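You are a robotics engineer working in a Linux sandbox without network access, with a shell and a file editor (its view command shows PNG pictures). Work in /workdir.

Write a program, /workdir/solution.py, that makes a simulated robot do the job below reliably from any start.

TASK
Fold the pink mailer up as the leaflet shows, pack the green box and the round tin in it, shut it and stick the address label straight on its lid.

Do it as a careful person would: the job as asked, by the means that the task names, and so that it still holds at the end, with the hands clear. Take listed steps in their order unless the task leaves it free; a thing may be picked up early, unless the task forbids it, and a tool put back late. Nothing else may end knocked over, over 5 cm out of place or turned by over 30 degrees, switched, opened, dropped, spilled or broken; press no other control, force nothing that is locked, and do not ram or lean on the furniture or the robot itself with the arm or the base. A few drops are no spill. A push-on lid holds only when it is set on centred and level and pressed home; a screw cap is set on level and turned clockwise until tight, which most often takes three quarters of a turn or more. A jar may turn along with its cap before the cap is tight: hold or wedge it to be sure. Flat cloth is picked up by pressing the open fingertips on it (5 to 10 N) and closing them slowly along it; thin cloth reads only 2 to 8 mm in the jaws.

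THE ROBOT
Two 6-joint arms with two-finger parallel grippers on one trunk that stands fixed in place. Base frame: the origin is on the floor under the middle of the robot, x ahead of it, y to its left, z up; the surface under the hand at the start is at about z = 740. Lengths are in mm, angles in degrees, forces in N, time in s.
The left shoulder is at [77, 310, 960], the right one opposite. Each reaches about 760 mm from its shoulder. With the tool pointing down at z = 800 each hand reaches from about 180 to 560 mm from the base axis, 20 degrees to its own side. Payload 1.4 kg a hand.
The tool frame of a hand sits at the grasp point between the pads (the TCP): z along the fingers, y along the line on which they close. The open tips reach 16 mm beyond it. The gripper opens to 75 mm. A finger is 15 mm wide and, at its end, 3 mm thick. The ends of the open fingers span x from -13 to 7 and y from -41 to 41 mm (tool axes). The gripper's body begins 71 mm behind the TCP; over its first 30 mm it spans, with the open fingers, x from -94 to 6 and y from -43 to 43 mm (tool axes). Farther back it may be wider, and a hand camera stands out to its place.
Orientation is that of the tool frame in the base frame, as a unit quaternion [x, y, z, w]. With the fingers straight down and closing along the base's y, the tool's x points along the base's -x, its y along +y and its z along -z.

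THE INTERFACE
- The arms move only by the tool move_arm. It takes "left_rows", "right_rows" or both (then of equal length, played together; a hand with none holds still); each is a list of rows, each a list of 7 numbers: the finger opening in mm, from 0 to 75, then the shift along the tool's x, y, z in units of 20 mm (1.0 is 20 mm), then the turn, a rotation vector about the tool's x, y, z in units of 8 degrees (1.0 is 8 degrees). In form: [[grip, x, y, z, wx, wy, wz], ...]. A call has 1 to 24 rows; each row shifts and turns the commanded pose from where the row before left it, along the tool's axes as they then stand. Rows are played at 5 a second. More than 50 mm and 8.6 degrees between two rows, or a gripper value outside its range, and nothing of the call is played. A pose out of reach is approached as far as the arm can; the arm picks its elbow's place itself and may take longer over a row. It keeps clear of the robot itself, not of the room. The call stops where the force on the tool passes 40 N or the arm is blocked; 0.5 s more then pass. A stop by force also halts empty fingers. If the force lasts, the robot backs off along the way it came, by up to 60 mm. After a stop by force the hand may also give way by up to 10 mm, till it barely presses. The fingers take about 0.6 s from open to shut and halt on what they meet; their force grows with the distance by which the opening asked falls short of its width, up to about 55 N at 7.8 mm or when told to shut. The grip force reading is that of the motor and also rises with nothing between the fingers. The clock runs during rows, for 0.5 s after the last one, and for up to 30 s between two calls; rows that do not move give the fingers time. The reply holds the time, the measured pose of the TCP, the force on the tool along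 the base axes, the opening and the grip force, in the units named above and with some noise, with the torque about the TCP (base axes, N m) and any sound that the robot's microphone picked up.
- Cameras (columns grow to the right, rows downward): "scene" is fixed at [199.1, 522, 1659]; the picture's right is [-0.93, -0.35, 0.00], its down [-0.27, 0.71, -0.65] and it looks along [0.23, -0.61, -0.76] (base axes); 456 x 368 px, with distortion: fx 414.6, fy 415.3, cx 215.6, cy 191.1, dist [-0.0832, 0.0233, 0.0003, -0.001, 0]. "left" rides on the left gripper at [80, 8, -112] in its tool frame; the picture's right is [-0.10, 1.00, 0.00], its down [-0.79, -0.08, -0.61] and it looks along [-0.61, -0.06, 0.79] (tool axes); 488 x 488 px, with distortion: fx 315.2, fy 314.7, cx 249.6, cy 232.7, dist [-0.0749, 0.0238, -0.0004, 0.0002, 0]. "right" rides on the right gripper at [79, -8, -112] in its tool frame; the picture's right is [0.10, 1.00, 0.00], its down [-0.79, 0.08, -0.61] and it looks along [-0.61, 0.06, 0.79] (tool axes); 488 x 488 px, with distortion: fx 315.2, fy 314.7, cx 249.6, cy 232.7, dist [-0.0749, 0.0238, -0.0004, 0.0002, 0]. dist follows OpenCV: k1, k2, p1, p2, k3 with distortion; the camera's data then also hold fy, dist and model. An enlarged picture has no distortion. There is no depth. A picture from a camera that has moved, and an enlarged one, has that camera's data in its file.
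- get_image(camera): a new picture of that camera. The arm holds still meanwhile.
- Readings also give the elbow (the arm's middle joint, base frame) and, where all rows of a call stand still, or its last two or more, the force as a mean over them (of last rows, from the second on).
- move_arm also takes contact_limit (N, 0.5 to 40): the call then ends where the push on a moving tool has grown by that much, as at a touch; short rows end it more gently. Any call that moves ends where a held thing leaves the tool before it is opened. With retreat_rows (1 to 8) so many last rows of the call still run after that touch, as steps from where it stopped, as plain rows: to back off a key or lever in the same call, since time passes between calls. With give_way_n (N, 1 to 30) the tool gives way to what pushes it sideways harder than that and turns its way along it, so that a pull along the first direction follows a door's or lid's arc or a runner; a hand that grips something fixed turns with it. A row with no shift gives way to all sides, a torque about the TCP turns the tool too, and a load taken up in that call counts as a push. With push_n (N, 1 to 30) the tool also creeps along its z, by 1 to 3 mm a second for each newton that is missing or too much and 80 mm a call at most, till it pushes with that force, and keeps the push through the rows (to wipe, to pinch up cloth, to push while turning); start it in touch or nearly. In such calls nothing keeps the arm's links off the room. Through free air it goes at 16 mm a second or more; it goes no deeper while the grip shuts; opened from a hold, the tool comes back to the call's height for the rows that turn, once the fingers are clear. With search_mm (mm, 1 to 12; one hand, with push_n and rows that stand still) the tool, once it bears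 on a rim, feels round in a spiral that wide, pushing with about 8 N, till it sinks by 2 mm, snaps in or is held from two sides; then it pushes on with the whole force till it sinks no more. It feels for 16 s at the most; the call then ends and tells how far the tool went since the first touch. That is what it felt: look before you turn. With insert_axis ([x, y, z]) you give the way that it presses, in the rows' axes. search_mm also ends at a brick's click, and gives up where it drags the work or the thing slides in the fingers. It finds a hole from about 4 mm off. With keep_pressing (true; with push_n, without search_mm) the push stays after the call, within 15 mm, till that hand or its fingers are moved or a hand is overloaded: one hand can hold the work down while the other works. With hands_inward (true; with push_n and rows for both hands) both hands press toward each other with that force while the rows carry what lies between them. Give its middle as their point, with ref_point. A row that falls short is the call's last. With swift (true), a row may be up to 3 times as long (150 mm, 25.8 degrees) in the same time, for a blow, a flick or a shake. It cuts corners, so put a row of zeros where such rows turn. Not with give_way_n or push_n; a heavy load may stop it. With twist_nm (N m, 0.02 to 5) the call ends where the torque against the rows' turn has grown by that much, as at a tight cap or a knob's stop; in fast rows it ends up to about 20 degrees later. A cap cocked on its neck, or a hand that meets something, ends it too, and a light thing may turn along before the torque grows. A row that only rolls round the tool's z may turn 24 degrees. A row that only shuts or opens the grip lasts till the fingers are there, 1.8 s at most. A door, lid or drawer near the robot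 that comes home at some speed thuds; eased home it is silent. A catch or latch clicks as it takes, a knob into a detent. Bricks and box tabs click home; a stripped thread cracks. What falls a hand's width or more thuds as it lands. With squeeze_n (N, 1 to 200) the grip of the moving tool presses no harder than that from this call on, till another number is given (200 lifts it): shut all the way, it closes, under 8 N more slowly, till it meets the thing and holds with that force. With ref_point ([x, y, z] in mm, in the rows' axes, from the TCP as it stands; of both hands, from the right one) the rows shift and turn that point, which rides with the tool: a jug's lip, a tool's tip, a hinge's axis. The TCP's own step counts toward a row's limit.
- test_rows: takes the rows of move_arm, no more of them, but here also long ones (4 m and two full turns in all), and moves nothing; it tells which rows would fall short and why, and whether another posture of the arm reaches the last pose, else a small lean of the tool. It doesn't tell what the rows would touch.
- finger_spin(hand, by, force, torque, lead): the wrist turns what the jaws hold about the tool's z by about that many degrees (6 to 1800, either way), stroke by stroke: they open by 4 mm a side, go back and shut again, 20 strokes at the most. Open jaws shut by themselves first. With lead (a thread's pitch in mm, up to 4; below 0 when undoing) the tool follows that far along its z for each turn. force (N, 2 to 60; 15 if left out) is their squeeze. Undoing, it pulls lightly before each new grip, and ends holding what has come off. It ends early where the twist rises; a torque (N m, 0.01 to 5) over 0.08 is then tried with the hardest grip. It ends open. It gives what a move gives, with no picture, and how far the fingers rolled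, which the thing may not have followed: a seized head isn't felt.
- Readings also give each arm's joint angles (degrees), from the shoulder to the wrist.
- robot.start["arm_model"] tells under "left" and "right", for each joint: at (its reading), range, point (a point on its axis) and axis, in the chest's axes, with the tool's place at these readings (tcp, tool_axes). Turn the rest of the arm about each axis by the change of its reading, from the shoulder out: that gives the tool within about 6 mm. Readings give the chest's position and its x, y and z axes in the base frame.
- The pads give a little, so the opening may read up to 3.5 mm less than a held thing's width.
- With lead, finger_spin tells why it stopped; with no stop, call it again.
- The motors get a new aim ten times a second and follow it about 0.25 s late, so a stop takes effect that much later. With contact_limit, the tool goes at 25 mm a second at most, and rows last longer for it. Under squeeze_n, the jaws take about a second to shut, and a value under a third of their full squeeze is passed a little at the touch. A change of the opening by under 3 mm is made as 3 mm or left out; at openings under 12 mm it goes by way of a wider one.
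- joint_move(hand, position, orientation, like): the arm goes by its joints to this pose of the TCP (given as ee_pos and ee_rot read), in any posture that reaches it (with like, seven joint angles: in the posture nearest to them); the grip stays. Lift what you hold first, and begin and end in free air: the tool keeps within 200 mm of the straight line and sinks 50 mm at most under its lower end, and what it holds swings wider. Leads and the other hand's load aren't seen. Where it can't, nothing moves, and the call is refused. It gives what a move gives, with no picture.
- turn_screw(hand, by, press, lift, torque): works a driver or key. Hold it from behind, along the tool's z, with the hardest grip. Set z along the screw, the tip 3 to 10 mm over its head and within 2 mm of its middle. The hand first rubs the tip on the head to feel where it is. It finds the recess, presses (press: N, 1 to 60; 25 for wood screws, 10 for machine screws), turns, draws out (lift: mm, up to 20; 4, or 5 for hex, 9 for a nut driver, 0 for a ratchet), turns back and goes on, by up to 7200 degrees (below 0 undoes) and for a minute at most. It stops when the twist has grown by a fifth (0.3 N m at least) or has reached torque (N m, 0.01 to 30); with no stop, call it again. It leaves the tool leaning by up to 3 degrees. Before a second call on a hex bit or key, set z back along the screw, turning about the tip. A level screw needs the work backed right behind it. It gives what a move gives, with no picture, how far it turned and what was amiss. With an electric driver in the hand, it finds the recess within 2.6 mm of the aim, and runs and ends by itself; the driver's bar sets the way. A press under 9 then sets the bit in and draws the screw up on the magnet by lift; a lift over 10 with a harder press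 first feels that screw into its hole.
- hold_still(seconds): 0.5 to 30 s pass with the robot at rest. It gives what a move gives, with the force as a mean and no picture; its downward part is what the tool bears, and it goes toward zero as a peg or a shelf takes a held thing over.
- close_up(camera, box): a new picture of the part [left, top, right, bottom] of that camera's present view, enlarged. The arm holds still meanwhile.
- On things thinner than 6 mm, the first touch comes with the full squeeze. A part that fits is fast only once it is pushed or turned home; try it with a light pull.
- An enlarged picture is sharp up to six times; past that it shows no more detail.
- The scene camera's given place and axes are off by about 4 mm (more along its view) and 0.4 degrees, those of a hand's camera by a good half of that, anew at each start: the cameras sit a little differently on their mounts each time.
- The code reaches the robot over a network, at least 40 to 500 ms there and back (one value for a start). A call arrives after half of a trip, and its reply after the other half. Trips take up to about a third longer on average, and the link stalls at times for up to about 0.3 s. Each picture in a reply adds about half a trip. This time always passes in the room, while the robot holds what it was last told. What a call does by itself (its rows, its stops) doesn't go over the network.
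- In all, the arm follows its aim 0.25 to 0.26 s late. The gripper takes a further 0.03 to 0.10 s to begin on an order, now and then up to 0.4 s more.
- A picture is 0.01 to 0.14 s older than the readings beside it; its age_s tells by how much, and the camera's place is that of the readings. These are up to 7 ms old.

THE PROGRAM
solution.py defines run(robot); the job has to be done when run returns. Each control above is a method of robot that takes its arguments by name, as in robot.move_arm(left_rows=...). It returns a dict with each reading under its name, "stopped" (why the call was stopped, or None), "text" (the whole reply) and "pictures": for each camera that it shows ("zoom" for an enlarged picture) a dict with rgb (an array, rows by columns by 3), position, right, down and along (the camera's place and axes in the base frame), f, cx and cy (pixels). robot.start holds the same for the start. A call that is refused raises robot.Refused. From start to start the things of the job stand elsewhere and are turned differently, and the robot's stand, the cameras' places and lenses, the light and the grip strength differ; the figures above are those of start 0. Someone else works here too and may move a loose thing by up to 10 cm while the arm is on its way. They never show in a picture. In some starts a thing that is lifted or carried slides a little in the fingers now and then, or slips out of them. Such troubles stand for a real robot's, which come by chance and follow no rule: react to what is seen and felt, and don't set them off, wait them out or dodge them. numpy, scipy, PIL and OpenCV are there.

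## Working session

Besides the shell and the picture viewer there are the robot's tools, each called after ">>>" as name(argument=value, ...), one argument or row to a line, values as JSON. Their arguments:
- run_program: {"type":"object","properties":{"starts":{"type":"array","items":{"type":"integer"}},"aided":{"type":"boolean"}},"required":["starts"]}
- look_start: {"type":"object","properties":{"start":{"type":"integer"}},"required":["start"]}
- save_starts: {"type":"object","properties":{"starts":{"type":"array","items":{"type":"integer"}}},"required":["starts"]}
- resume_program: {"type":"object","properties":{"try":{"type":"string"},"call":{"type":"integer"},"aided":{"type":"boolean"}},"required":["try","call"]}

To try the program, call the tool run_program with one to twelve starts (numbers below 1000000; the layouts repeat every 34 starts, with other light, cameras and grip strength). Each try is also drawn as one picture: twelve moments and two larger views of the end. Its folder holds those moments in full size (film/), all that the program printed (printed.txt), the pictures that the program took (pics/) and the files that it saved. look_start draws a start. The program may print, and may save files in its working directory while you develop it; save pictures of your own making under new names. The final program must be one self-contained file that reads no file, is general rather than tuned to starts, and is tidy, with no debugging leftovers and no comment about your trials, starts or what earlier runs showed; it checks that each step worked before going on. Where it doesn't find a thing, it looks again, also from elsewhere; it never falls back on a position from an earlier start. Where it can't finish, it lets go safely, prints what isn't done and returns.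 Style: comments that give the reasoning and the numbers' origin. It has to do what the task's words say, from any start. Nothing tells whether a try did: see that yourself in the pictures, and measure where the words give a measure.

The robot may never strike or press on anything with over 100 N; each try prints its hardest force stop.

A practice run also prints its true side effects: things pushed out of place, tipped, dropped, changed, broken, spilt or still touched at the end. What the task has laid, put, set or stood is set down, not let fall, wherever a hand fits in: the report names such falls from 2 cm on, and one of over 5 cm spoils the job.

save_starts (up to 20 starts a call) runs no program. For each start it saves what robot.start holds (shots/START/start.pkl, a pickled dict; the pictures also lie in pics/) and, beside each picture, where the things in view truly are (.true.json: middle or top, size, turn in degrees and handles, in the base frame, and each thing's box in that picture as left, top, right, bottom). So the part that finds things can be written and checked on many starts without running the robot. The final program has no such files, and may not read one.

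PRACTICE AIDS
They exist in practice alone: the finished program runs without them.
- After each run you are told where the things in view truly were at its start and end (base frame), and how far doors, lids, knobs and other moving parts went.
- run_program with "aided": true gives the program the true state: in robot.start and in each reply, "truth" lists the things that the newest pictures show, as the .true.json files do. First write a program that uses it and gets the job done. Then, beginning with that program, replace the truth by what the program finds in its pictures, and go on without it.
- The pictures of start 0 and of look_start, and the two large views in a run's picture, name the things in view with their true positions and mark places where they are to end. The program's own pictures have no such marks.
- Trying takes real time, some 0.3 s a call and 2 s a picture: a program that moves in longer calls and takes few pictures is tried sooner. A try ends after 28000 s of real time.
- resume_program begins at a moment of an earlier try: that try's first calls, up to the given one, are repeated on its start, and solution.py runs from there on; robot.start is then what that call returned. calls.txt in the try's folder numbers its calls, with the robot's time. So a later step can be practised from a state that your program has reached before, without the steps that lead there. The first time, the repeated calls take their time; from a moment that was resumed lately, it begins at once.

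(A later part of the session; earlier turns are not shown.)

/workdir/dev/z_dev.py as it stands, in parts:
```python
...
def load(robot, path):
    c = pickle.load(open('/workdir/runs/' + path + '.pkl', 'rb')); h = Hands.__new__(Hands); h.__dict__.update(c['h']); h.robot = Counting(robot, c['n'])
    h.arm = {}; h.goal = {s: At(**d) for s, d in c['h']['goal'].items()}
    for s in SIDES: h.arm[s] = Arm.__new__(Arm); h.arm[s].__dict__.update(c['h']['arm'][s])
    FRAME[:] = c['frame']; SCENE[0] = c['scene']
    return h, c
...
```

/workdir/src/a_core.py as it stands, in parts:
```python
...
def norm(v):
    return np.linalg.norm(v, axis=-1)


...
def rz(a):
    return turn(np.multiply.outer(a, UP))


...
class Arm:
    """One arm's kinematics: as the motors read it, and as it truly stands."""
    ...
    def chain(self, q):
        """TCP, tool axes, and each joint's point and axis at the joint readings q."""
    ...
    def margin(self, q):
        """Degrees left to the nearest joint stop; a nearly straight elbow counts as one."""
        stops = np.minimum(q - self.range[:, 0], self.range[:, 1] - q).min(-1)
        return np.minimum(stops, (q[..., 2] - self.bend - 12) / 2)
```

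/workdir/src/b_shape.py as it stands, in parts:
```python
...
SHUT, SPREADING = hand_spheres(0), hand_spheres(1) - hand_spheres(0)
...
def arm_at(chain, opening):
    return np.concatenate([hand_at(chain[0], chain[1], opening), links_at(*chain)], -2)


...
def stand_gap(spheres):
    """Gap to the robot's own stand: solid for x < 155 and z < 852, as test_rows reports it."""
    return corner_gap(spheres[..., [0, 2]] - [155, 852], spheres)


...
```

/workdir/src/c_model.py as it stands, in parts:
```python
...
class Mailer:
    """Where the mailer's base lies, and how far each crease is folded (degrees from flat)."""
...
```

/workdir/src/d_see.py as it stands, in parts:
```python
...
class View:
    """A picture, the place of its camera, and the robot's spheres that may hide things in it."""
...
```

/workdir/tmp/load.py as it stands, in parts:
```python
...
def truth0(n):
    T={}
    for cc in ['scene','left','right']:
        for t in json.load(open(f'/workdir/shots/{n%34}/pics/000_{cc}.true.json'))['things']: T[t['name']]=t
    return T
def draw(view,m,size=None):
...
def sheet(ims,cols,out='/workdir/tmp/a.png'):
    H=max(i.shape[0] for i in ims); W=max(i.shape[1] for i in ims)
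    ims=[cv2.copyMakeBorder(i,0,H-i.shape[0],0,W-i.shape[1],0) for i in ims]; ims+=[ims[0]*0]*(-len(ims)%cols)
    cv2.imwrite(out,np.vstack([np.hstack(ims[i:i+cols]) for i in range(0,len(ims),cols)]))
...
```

>>> run_program(
  starts=[37,53],
  aided=true,
)

```text
start 37: the program ran to its end; ended at 15 s after 11 calls; force stops 0; side effects: none; picture: runs/076_start37/film.png
truly, at the start (base frame, mm): pink mailer middle [308.0, -16.0, 741.0], turned -111.0 degrees; green box middle [514.0, 249.0, 749.0], turned 96.0 degrees; pink mailer inside top [312.0, -17.0, 743.0], turned -111.0 degrees; round tin middle [596.0, 181.0, 748.0], turned -141.0 degrees; address label middle [482.0, -227.0, 815.0], turned -105.0 degrees; pink mailer right back ear middle [345.0, -146.0, 741.0], turned to 0.0 degrees (shut 90.0, open 0.0); pink mailer right outer wall middle [266.0, -125.0, 742.0], turned to 0.0 degrees (shut 90.0, open 0.0); pink mailer right wall top middle [254.0, -155.0, 742.0], turned to 0.0 degrees (shut 90.0, open 0.0); pink mailer right inner wall middle [243.0, -185.0, 742.0], turned to 0.0 degrees (shut 90.0, open 0.0); pink mailer back wall middle [386.0, -46.0, 741.0], turned to -0.0 degrees (shut 90.0, open 0.0); pink mailer right lid wing middle [427.0, -167.0, 741.0], turned to 0.0 degrees (shut 90.0, open 0.0); pink mailer right front ear middle [193.0, -87.0, 741.0], turned to -0.0 degrees (shut 90.0, open 0.0); pink mailer lid middle [462.0, -75.0, 741.0], turned to -0.0 degrees (shut 90.0, open 0.0); green lead middle [285.0, 478.0, 743.0]; pink mailer front wall middle [231.0, 14.0, 741.0], turned to 0.0 degrees (shut 90.0, open 0.0); blue lead middle [365.0, 478.0, 743.0]
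truly, at the end (base frame, mm): pink mailer middle [308.0, -16.0, 741.0], turned -111.0 degrees; green box middle [514.0, 249.0, 749.0], turned 96.0 degrees; pink mailer inside top [312.0, -17.0, 743.0], turned -111.0 degrees; round tin middle [596.0, 181.0, 748.0], turned -141.0 degrees; address label middle [482.0, -227.0, 815.0], turned -105.0 degrees; pink mailer right inner wall middle [243.0, -185.0, 742.0], turned to 0.0 degrees (shut 90.0, open 0.0); pink mailer right wall top middle [254.0, -155.0, 742.0], turned to 0.0 degrees (shut 90.0, open 0.0); pink mailer right outer wall middle [266.0, -125.0, 742.0], turned to 0.0 degrees (shut 90.0, open 0.0); pink mailer left front ear middle [272.0, 115.0, 742.0], turned to 0.0 degrees (shut 90.0, open 0.0); pink mailer right back ear middle [345.0, -146.0, 741.0], turned to 0.0 degrees (shut 90.0, open 0.0); pink mailer front wall middle [231.0, 14.0, 741.0], turned to 0.0 degrees (shut 90.0, open 0.0); pink mailer right front ear middle [193.0, -87.0, 741.0], turned to -0.0 degrees (shut 90.0, open 0.0); pink mailer right lid wing middle [427.0, -167.0, 741.0], turned to 0.0 degrees (shut 90.0, open 0.0); pink mailer left outer wall middle [351.0, 94.0, 742.0], turned to 0.0 degrees (shut 90.0, open 0.0); pink mailer left wall top middle [363.0, 124.0, 742.0], turned to -0.0 degrees (shut 90.0, open 0.0); pink mailer left inner wall middle [374.0, 154.0, 742.0], turned to 0.0 degrees (shut 90.0, open 0.0)
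truly, parts that move: pink mailer right back ear turns from 90 (shut) to 0 (open) degrees: 0 at the start, 0 to 0 on the way, 0 at the end; pink mailer right outer wall turns from 90 (shut) to 0 (open) degrees: 0 at the start, 0 to 0 on the way, 0 at the end; pink mailer right wall top turns from 90 (shut) to 0 (open) degrees: 0 at the start, 0 to 0 on the way, 0 at the end; pink mailer right inner wall turns from 90 (shut) to 0 (open) degrees: 0 at the start, 0 to 0 on the way, 0 at the end; pink mailer back wall turns from 90 (shut) to 0 (open) degrees: -0 at the start, -0 to -0 on the way, -0 at the end; pink mailer right lid wing turns from 90 (shut) to 0 (open) degrees: 0 at the start, 0 to 0 on the way, 0 at the end; pink mailer right front ear turns from 90 (shut) to 0 (open) degrees: -0 at the start, -0 to -0 on the way, -0 at the end; pink mailer lid turns from 90 (shut) to 0 (open) degrees: -0 at the start, -0 to -0 on the way, -0 at the end

start 53: the program ran to its end; ended at 27 s after 21 calls; force stops 0; side effects: none; picture: runs/076_start53/film.png
truly, at the start (base frame, mm): pink mailer middle [223.0, 42.0, 741.0], turned -68.0 degrees; green box middle [405.0, 283.0, 749.0], turned 177.0 degrees; pink mailer inside top [227.0, 43.0, 743.0], turned -68.0 degrees; round tin middle [439.0, 360.0, 748.0], turned 42.0 degrees; address label middle [433.0, -193.0, 815.0], turned -108.0 degrees; pink mailer left lid wing middle [341.0, 194.0, 741.0], turned to 0.0 degrees (shut 90.0, open 0.0); pink mailer left back ear middle [259.0, 173.0, 741.0], turned to 0.0 degrees (shut 90.0, open 0.0); pink mailer right outer wall middle [267.0, -67.0, 741.0], turned to -0.0 degrees (shut 90.0, open 0.0); pink mailer right wall top middle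 [279.0, -97.0, 741.0], turned to 0.0 degrees (shut 90.0, open 0.0); pink mailer lid middle [376.0, 103.0, 741.0], turned to -0.0 degrees (shut 90.0, open 0.0); pink mailer tuck flap middle [449.0, 131.0, 741.0], turned to -0.0 degrees (shut 90.0, open 0.0); pink mailer right back ear middle [339.0, -29.0, 741.0], turned to 0.0 degrees (shut 90.0, open 0.0); pink mailer right inner wall middle [290.0, -127.0, 741.0], turned to 0.0 degrees (shut 90.0, open 0.0); pink mailer right front ear middle [187.0, -89.0, 741.0], turned to -0.0 degrees (shut 90.0, open 0.0); pink mailer back wall middle [301.0, 73.0, 741.0], turned to -0.0 degrees (shut 90.0, open 0.0); earth block middle [380.0, 458.0, 760.0], turned -90.0 degrees
truly, at the end (base frame, mm): pink mailer middle [223.0, 42.0, 741.0], turned -68.0 degrees; green box middle [405.0, 283.0, 749.0], turned 177.0 degrees; pink mailer inside top [227.0, 43.0, 743.0], turned -68.0 degrees; round tin middle [439.0, 360.0, 748.0], turned 42.0 degrees; address label middle [433.0, -193.0, 815.0], turned -108.0 degrees; pink mailer left inner wall middle [157.0, 211.0, 741.0], turned to 0.0 degrees (shut 90.0, open 0.0); pink mailer left wall top middle [168.0, 181.0, 741.0], turned to 0.0 degrees (shut 90.0, open 0.0); pink mailer left outer wall middle [180.0, 151.0, 741.0], turned to -0.0 degrees (shut 90.0, open 0.0); pink mailer left back ear middle [259.0, 173.0, 741.0], turned to 0.0 degrees (shut 90.0, open 0.0); pink mailer left front ear middle [108.0, 113.0, 741.0], turned to -0.0 degrees (shut 90.0, open 0.0); pink mailer left lid wing middle [341.0, 194.0, 741.0], turned to 0.0 degrees (shut 90.0, open 0.0); pink mailer back wall middle [301.0, 73.0, 741.0], turned to -0.0 degrees (shut 90.0, open 0.0); pink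 mailer front wall middle [147.0, 12.0, 741.0], turned to 0.0 degrees (shut 90.0, open 0.0); pink mailer lid middle [376.0, 103.0, 741.0], turned to -0.0 degrees (shut 90.0, open 0.0); yellow bead middle [304.0, -610.0, 749.0], turned 90.0 degrees; teal bead middle [350.0, -610.0, 751.0], turned 90.0 degrees
truly, parts that move: pink mailer left lid wing turns from 90 (shut) to 0 (open) degrees: 0 at the start, 0 to 0 on the way, 0 at the end; pink mailer left back ear turns from 90 (shut) to 0 (open) degrees: 0 at the start, 0 to 0 on the way, 0 at the end; pink mailer right outer wall turns from 90 (shut) to 0 (open) degrees: -0 at the start, -0 to -0 on the way, -0 at the end; pink mailer right wall top turns from 90 (shut) to 0 (open) degrees: 0 at the start, 0 to 0 on the way, 0 at the end; pink mailer lid turns from 90 (shut) to 0 (open) degrees: -0 at the start, -0 to -0 on the way, -0 at the end; pink mailer tuck flap turns from 90 (shut) to 0 (open) degrees: -0 at the start, -0 to -0 on the way, -0 at the end; pink mailer right back ear turns from 90 (shut) to 0 (open) degrees: 0 at the start, 0 to 0 on the way, 0 at the end; pink mailer right inner wall turns from 90 (shut) to 0 (open) degrees: 0 at the start, 0 to 0 on the way, 0 at the end
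```

```bash
cd /workdir; cut -c1-200 runs/076_start37/log.txt; grep -v travel runs/076_start53/log.txt | cut -c1-200
```

```text
#3 3.8 park/travel L3 at [267.4 390.3 959.1] d [-2.6  0.3 -0.9] r [0.2 0.4 0.1] F [1.5 1.2 1.5] 
#4 6.2 park/travel R7 at [ 266.4 -394.2  958.9] d [-3.6 -4.2 -1.1] r [-0.2  0.8 -0.1] F [3.4 0.  1.1] 
blank [260.6 -51.5  41.1] 0.25 12 [308. -16. -21.] tilt 0 
#8 11.0 watch/travel L7 at [ 70.6 192.6 183.1] d [ 2.  -1.3 -0.6] r [-0.  -0.1  0.1] F [ 1.1 -2.  -1. ] 
#9 13.0 watch/travel R5 at [ -99.1 -116.5  184.1] d [-1.6 -0.   0.4] r [-0.2  0.4 -0.3] F [ 3.1 -3.4  2.3] 
Traceback (most recent call last):
  File "solution.py", line 913, in run
    sights,mis=j.learn_arms(); log('cal',j.mailer.place,truth_line(),'\n',mis,'\n',np.array([100*s[1].support for s in sights]).round(),[int(s[1].found) for s in sights])
               ~~~~~~~~~~~~^^
  File "solution.py", line 830, in learn_arms
    self.settle(sights)
    ~~~~~~~~~~~^^^^^^^^
  File "solution.py", line 808, in settle
    place, misfits = calibrate(self.hands.arm, [s for s in sights if s[1].support > 0.6], self.mailer.place)
                     ~~~~~~~~~^^^^^^^^^^^^^^^^^^^^^^^^^^^^^^^^^^^^^^^^^^^^^^^^^^^^^^^^^^^^^^^^^^^^^^^^^^^^^^
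  File "solution.py", line 672, in calibrate
    joints, *mounts = (np.array(part) for part in zip(*[(view.joints, *view.mount) for view, _ in sights]))
    ^^^^^^^^^^^^^^^
ValueError: not enough values to unpack (expected at least 1, got 0)

blank [224.1  44.2  21.3] 0.8055555555555556 58 [223.  42.  22.] tilt 0 
    ! left hand out of reach, approached as far as the arm can: row 6 (row 6: the arm would meet the robot's body; short by 5.0 mm and 2.0 degrees)
Traceback (most recent call last):
  File "solution.py", line 913, in run
    sights,mis=j.learn_arms(); log('cal',j.mailer.place,truth_line(),'\n',mis,'\n',np.array([100*s[1].support for s in sights]).round(),[int(s[1].found) for s in sights])
               ~~~~~~~~~~~~^^
  File "solution.py", line 835, in learn_arms
    self.play({side: Track(arm, [At(*pose) for pose in zip(p + TIP * R[..., 2], R, grip)][:-1] + [goal.off()], q)})
    ~~~~~~~~~^^^^^^^^^^^^^^^^^^^^^^^^^^^^^^^^^^^^^^^^^^^^^^^^^^^^^^^^^^^^^^^^^^^^^^^^^^^^^^^^^^^^^^^^^^^^^^^^^^^^^^
  File "solution.py", line 744, in play
    raise Failed(why)
<run_path>.Failed: out of reach, approached as far as the arm can: row 6 (row 6: the arm would meet the robot's body; short by 5.0 mm and 2.0 degrees)
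```

```bash
cd /workdir; cut -c1-200 runs/076_start53/log.txt | head -16; cat > tmp/lv.py <<'E'
def unslim(d):
    v=View(dict(rgb=d['rgb'],position=d['eye'],right=d['R'][:,0],down=d['R'][:,1],along=d['R'][:,2],f=d['focal'][0],fy=d['focal'][1],cx=d['middle'][0],cy=d['middle'][1],dist=d['dist']),d['robot'])
    for k in ('side','joints','mount'):
        if k in d: setattr(v,k,d[k])
    return v
E
cat tmp/lv.py >> tmp/load.py; python3 - <<'E'
exec(open('tmp/load.py').read())
ims=[]
for n in (37,53):
    D=pickle.load(open(f'runs/076_start{n}/data.pkl','rb')); T=truth0(n)
    m0=Mailer((*T['pink mailer']['centre'][:2],740),rz(T['pink mailer']['yaw']+90))
    ims+=[draw(unslim(d),m0,600) for d in D['first']]
sheet(ims,3)
E
```

```text
#3 3.6 park/travel L4 at [268.2 390.3 961.1] d [-1.8  0.3  1.1] r [0.2 0.4 0.4] F [5.2 0.4 2.2] 
#4 6.0 park/travel R8 at [ 270.3 -389.9  958.9] d [ 0.3  0.1 -1.1] r [ 0.   0.6 -0.4] F [3.9 0.  1.8] 
blank [224.1  44.2  21.3] 0.8055555555555556 58 [223.  42.  22.] tilt 0 
#8 9.7 watch/travel L5 at [ 22.3 198.4 187.1] d [ 1.1 -0.5  3.3] r [0.  0.  0.4] F [ 0.6 -2.6  2. ] 
#9 12.0 watch/travel R7 at [ -68.8 -158.3  183. ] d [ 1.7 -1.8 -0.8] r [-0.2  0.1 -0.3] F [-1.8 -2.1 -0.4] 
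#12 15.9 park/travel R7 at [-114.4 -421.6  219.8] d [-1.  -0.6 -0.2] r [-0.1 -0.2 -0.1] F [-2.8  3.6 -3.2] 
#13 18.1 learn_arms/travel L6 at [132.8  94.7 143.1] d [0.6 0.2 2.1] r [ 0.  -0.5  0.1] F [ 1.9 -2.9  0.4] 
#15 20.2 learn_arms/travel L3 at [ 90.6 102.2 145.4] d [ 1.2  0.8 -0.4] r [ 0.2 -0.4 -0. ] F [ 1.2 -0.7 -1.8] 
#17 22.4 learn_arms/travel L4 at [111.6  69.5 164.5] d [ 0.5 -1.3  0.1] r [0.  0.3 0.1] F [ 3.6 -3.   1.6] 
    ! left hand out of reach, approached as far as the arm can: row 6 (row 6: the arm would meet the robot's body; short by 5.0 mm and 2.0 degrees)
#21 27.1 learn_arms/travel L6 at [ 36.5 169.  174.7] d [ 0.5 -2.3  4.6] r [ 1.1  0.5 -1.3] F [1.4 1.2 0.5] out of reach, approached as far as the arm can: row 6 (row 6: the arm would meet the robot's 
Traceback (most recent call last):
  File "solution.py", line 913, in run
    sights,mis=j.learn_arms(); log('cal',j.mailer.place,truth_line(),'\n',mis,'\n',np.array([100*s[1].support for s in sights]).round(),[int(s[1].found) for s in sights])
               ~~~~~~~~~~~~^^
  File "solution.py", line 835, in learn_arms
```

View /workdir/tmp/a.png

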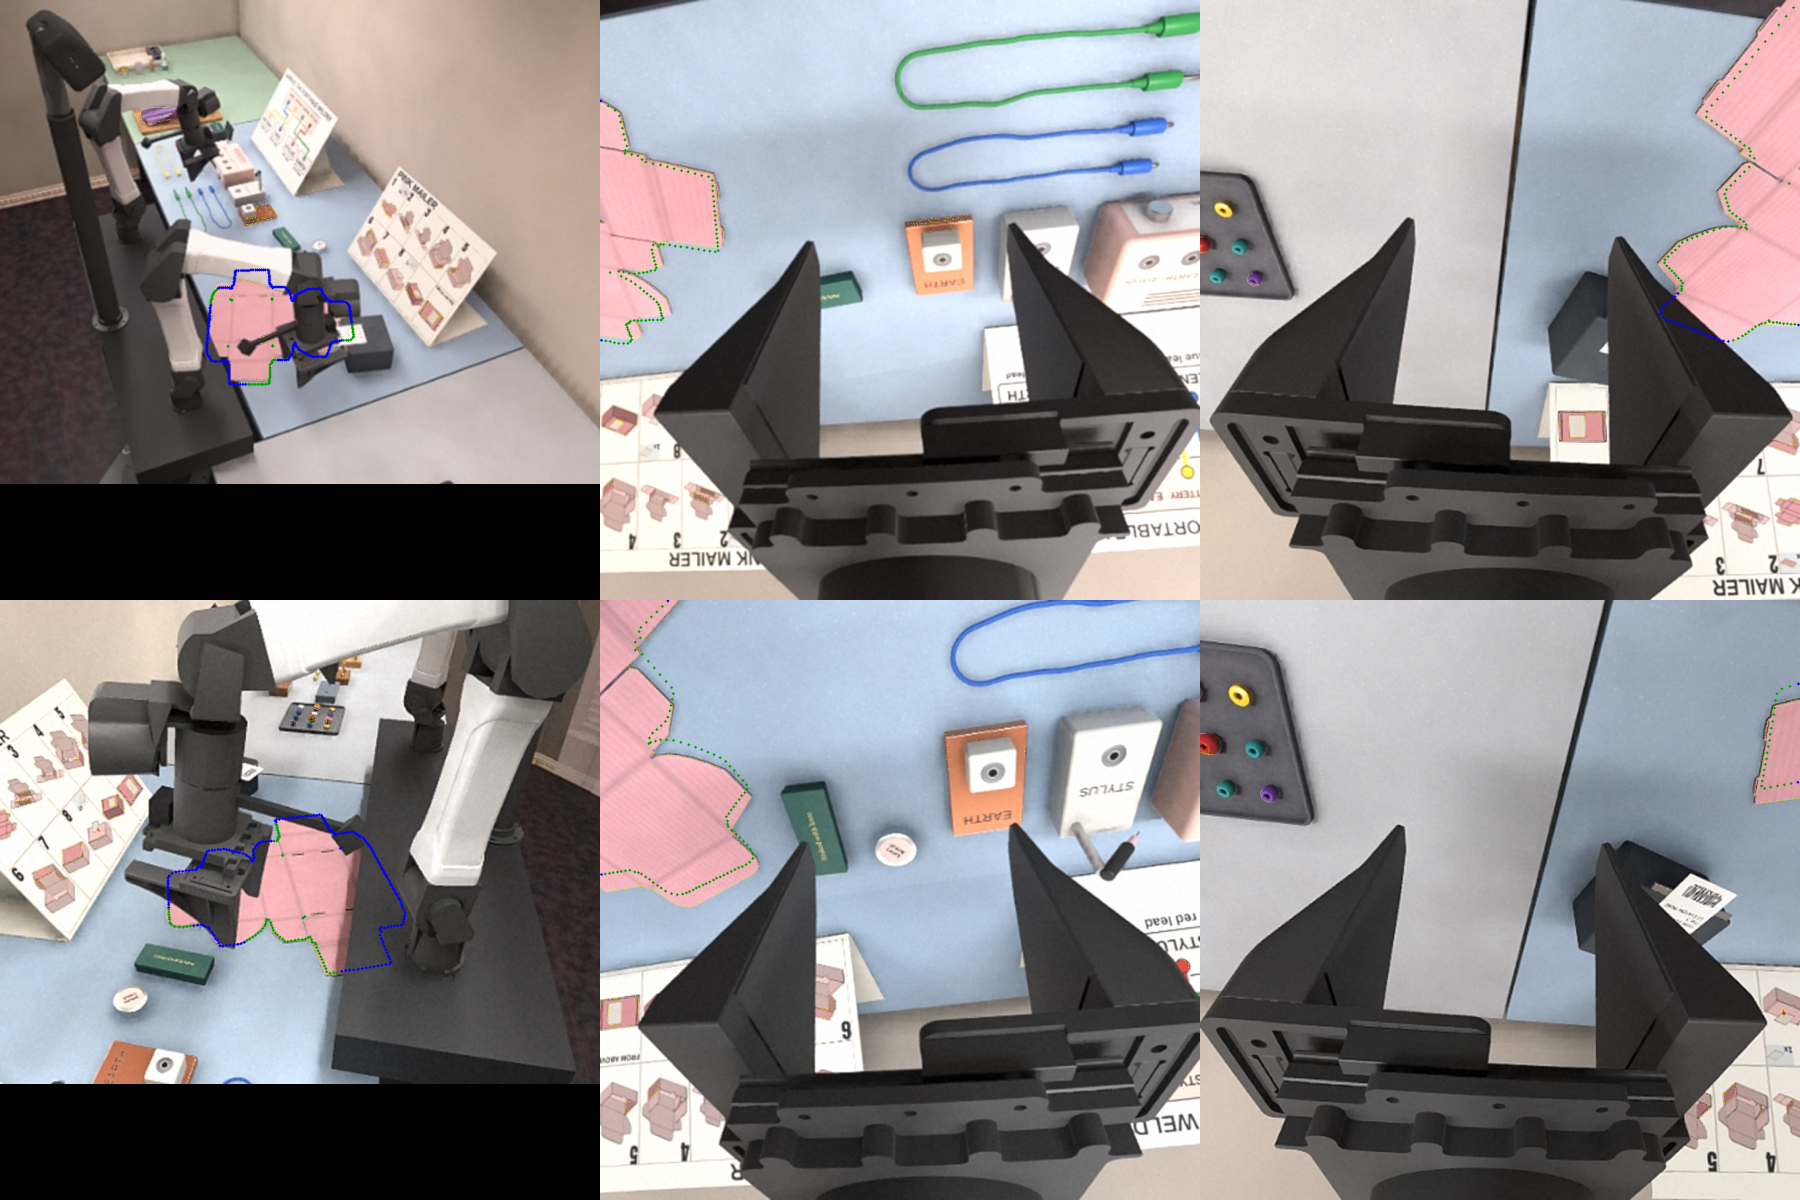

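```bash
cd /workdir; python3 - <<'E'
exec(open('tmp/load.py').read())
D=pickle.load(open('runs/076_start53/data.pkl','rb')); a=Arm(D['start'],'left')
for s,aim,q,dq,f in D['lags'][-2:]:
    for x in (aim,q):
        ch=a.chain(x); S=arm_at(ch,75); n=len(SHUT)
        g=norm(S[:n+6,None,:3]-S[-6:,:3])-S[:n+6,None,3]-S[-6:,3]
        print(x,'own',g.min(),np.unravel_index(g.argmin(),g.shape),n,'stand',stand_gap(S[:-2]),a.margin(x))
print(ch[2],S[n-1])
for s,aim,q,dq,f in D['lags']: print(s,q-aim,np.sign(dq))
E
```

```text
[ 31.74  -1.27 118.51  57.49  76.98 -84.67] own 145.69213633613919 (np.int64(50), np.int64(5)) 93 stand 117.47524683091513 30.513204227182086
[ 31.7  -0.8 118.   57.7  76.8 -84.6] own 147.2634029703845 (np.int64(50), np.int64(5)) 93 stand 118.4122364814924 30.299999999999997
[ 41.62 -56.88 150.79  55.8   87.74 -48.56] own 7.051390745448018 (np.int64(50), np.int64(5)) 93 stand 44.382526165161494 24.212871432425715
[ 41.  -54.4 148.9  56.5  86.8 -50.2] own 9.625196118136756 (np.int64(50), np.int64(5)) 93 stand 49.66374579085107 26.099999999999994
[[  60.    300.    919.2 ]
 [  75.07  286.92  960.1 ]
 [ -86.98  427.66 1113.85]
 [ 100.96  264.34 1154.42]
 [ 154.14  218.23 1108.79]
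 [ 139.58  228.15 1058.84]] [ 155.92  347.27 1003.37   17.  ]
left [-0.   -0.06 -0.17  0.51  0.38  0.34] [-1. -1.  1. -1. -1. -1.]
right [ 0.17  0.62 -0.26  0.2   0.26  0.51] [-1. -1.  1. -1. -1. -1.]
left [-0.2   0.39 -0.88  0.47  0.03  0.22] [ 1. -1.  1. -1. -1. -1.]
right [-0.49  0.36 -0.08 -0.1   0.07 -0.19] [ 1. -1.  1. -1. -1.  1.]
right [-0.31 -0.22  0.22 -0.16 -0.08 -0.17] [-1.  1. -1.  1.  1. -1.]
left [ 0.06 -0.46 -0.03  0.05  0.27  0.23] [-1.  1. -1.  1. -1. -1.]
left [-0.06 -0.07  0.02 -0.16  0.38  0.09] [ 1.  1. -1.  1. -1.  1.]
left [-0.04  0.47 -0.51  0.21 -0.18  0.07] [ 1. -1.  1. -1.  1. -1.]
left [-0.62  2.48 -1.89  0.7  -0.94 -1.64] [ 1. -1.  1. -1.  1.  1.]
```

```bash
cd /workdir; python3 - <<'E'
exec(open('tmp/load.py').read())
D=pickle.load(open('runs/076_start53/data.pkl','rb')); a=Arm(D['start'],'left')
x=D['lags'][-1][1]; ch=a.chain(x); S=arm_at(ch,75); print(len(SHUT),S.shape,SHUT[50],S[50],S[-6:],ch[0],ch[1])
E
```

```text
93 (111, 4) [ -5.5 -11.5 -57.   11.5] [119.02 236.94 958.1   11.5 ] [[-115.19  455.54 1126.09   48.  ]
 [ -77.17  421.78 1092.89   48.  ]
 [ -39.14  388.03 1059.7    48.  ]
 [  -1.12  354.27 1026.5    48.  ]
 [  36.91  320.51  993.3    48.  ]
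 [  74.93  286.76  960.1    48.  ]] [185.17 224.04 924.36] [[ 0.08  0.93  0.35]
 [ 0.93  0.06 -0.36]
 [-0.36  0.36 -0.86]]
```

```bash
cd /workdir; ls -la src tmp | head -100; wc -l src/*.py; cat mk.sh
```

```text
src:
total 64
drwxr-xr-x  2 agent agent 4096 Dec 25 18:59 .
drwxr-xr-x 11 agent agent 4096 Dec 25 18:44 ..
-rw-r--r--  1 agent agent 7726 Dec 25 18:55 a_core.py
-rw-r--r--  1 agent agent 3041 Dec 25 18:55 b_shape.py
-rw-r--r--  1 agent agent 7025 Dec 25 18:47 c_model.py
-rw-r--r--  1 agent agent 8000 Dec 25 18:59 d_see.py
-rw-r--r--  1 agent agent 6532 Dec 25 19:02 e_hands.py
-rw-r--r--  1 agent agent 1795 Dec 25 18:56 f_calibrate.py
-rw-r--r--  1 agent agent  976 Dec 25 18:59 g_bench.py
-rw-r--r--  1 agent agent 7633 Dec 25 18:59 h_worker.py
-rw-r--r--  1 agent agent 3938 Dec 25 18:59 z_dev.py

tmp:
total 20672
drwxr-xr-x  3 agent agent    4096 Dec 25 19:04 .
drwxr-xr-x 11 agent agent    4096 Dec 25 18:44 ..
-rw-r--r--  1 agent agent 2648112 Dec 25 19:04 a.png
-rw-r--r--  1 agent agent 5143547 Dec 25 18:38 b.png
-rw-r--r--  1 agent agent    3223 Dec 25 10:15 cal.py
drwxr-xr-x  2 agent agent    4096 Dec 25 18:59 dry
-rw-r--r--  1 agent agent     734 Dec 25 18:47 e.py
-rw-r--r--  1 agent agent    1656 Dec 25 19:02 e1.py
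-rw-r--r--  1 agent agent    1656 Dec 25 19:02 exp.py
-rw-r--r--  1 agent agent    2629 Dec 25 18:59 fake.py
-rw-r--r--  1 agent agent    2170 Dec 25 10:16 fit.py
-rw-r--r--  1 agent agent    1067 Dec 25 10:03 geo.py
-rw-r--r--  1 agent agent    9206 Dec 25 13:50 lay.pkl
-rw-r--r--  1 agent agent     926 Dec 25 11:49 lay.py
-rw-r--r--  1 agent agent   14785 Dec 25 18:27 lib.py
-rw-r--r--  1 agent agent    1720 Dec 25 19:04 load.py
-rw-r--r--  1 agent agent     302 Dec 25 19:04 lv.py
-rw-r--r--  1 agent agent 3146265 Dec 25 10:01 m0.png
-rw-r--r--  1 agent agent 3080194 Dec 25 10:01 m1.png
-rw-r--r--  1 agent agent 2738397 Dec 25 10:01 m2.png
-rw-r--r--  1 agent agent    1337 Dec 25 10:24 maps.py
-rw-r--r--  1 agent agent    1126 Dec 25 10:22 mkcal.py
-rw-r--r--  1 agent agent     589 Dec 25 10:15 mont.py
-rw-r--r--  1 agent agent    1307 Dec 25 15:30 o1.py
-rw-r--r--  1 agent agent     669 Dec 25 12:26 pre.py
-rw-r--r--  1 agent agent 1389334 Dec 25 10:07 rect.png
-rw-r--r--  1 agent agent     895 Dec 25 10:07 rect.py
-rw-r--r--  1 agent agent  640065 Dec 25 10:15 res14.pkl
-rw-r--r--  1 agent agent  665110 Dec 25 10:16 res5.pkl
-rw-r--r--  1 agent agent 1573783 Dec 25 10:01 s0.png
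-rw-r--r--  1 agent agent    1168 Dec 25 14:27 t.py
-rw-r--r--  1 agent agent    2259 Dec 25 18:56 t_cal.py
-rw-r--r--  1 agent agent     537 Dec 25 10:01 tab.py
  191 src/a_core.py
   66 src/b_shape.py
  135 src/c_model.py
  138 src/d_see.py
  131 src/e_hands.py
   27 src/f_calibrate.py
   19 src/g_bench.py
  135 src/h_worker.py
   64 src/z_dev.py
  906 total
#!/bin/bash
# usage: mk.sh < experiment   : solution.py = src + dev aids + experiment
cd /workdir; cat > tmp/exp.py; cat src/[a-y]_*.py src/z_dev.py tmp/exp.py > solution.py; python3 -m py_compile solution.py
```

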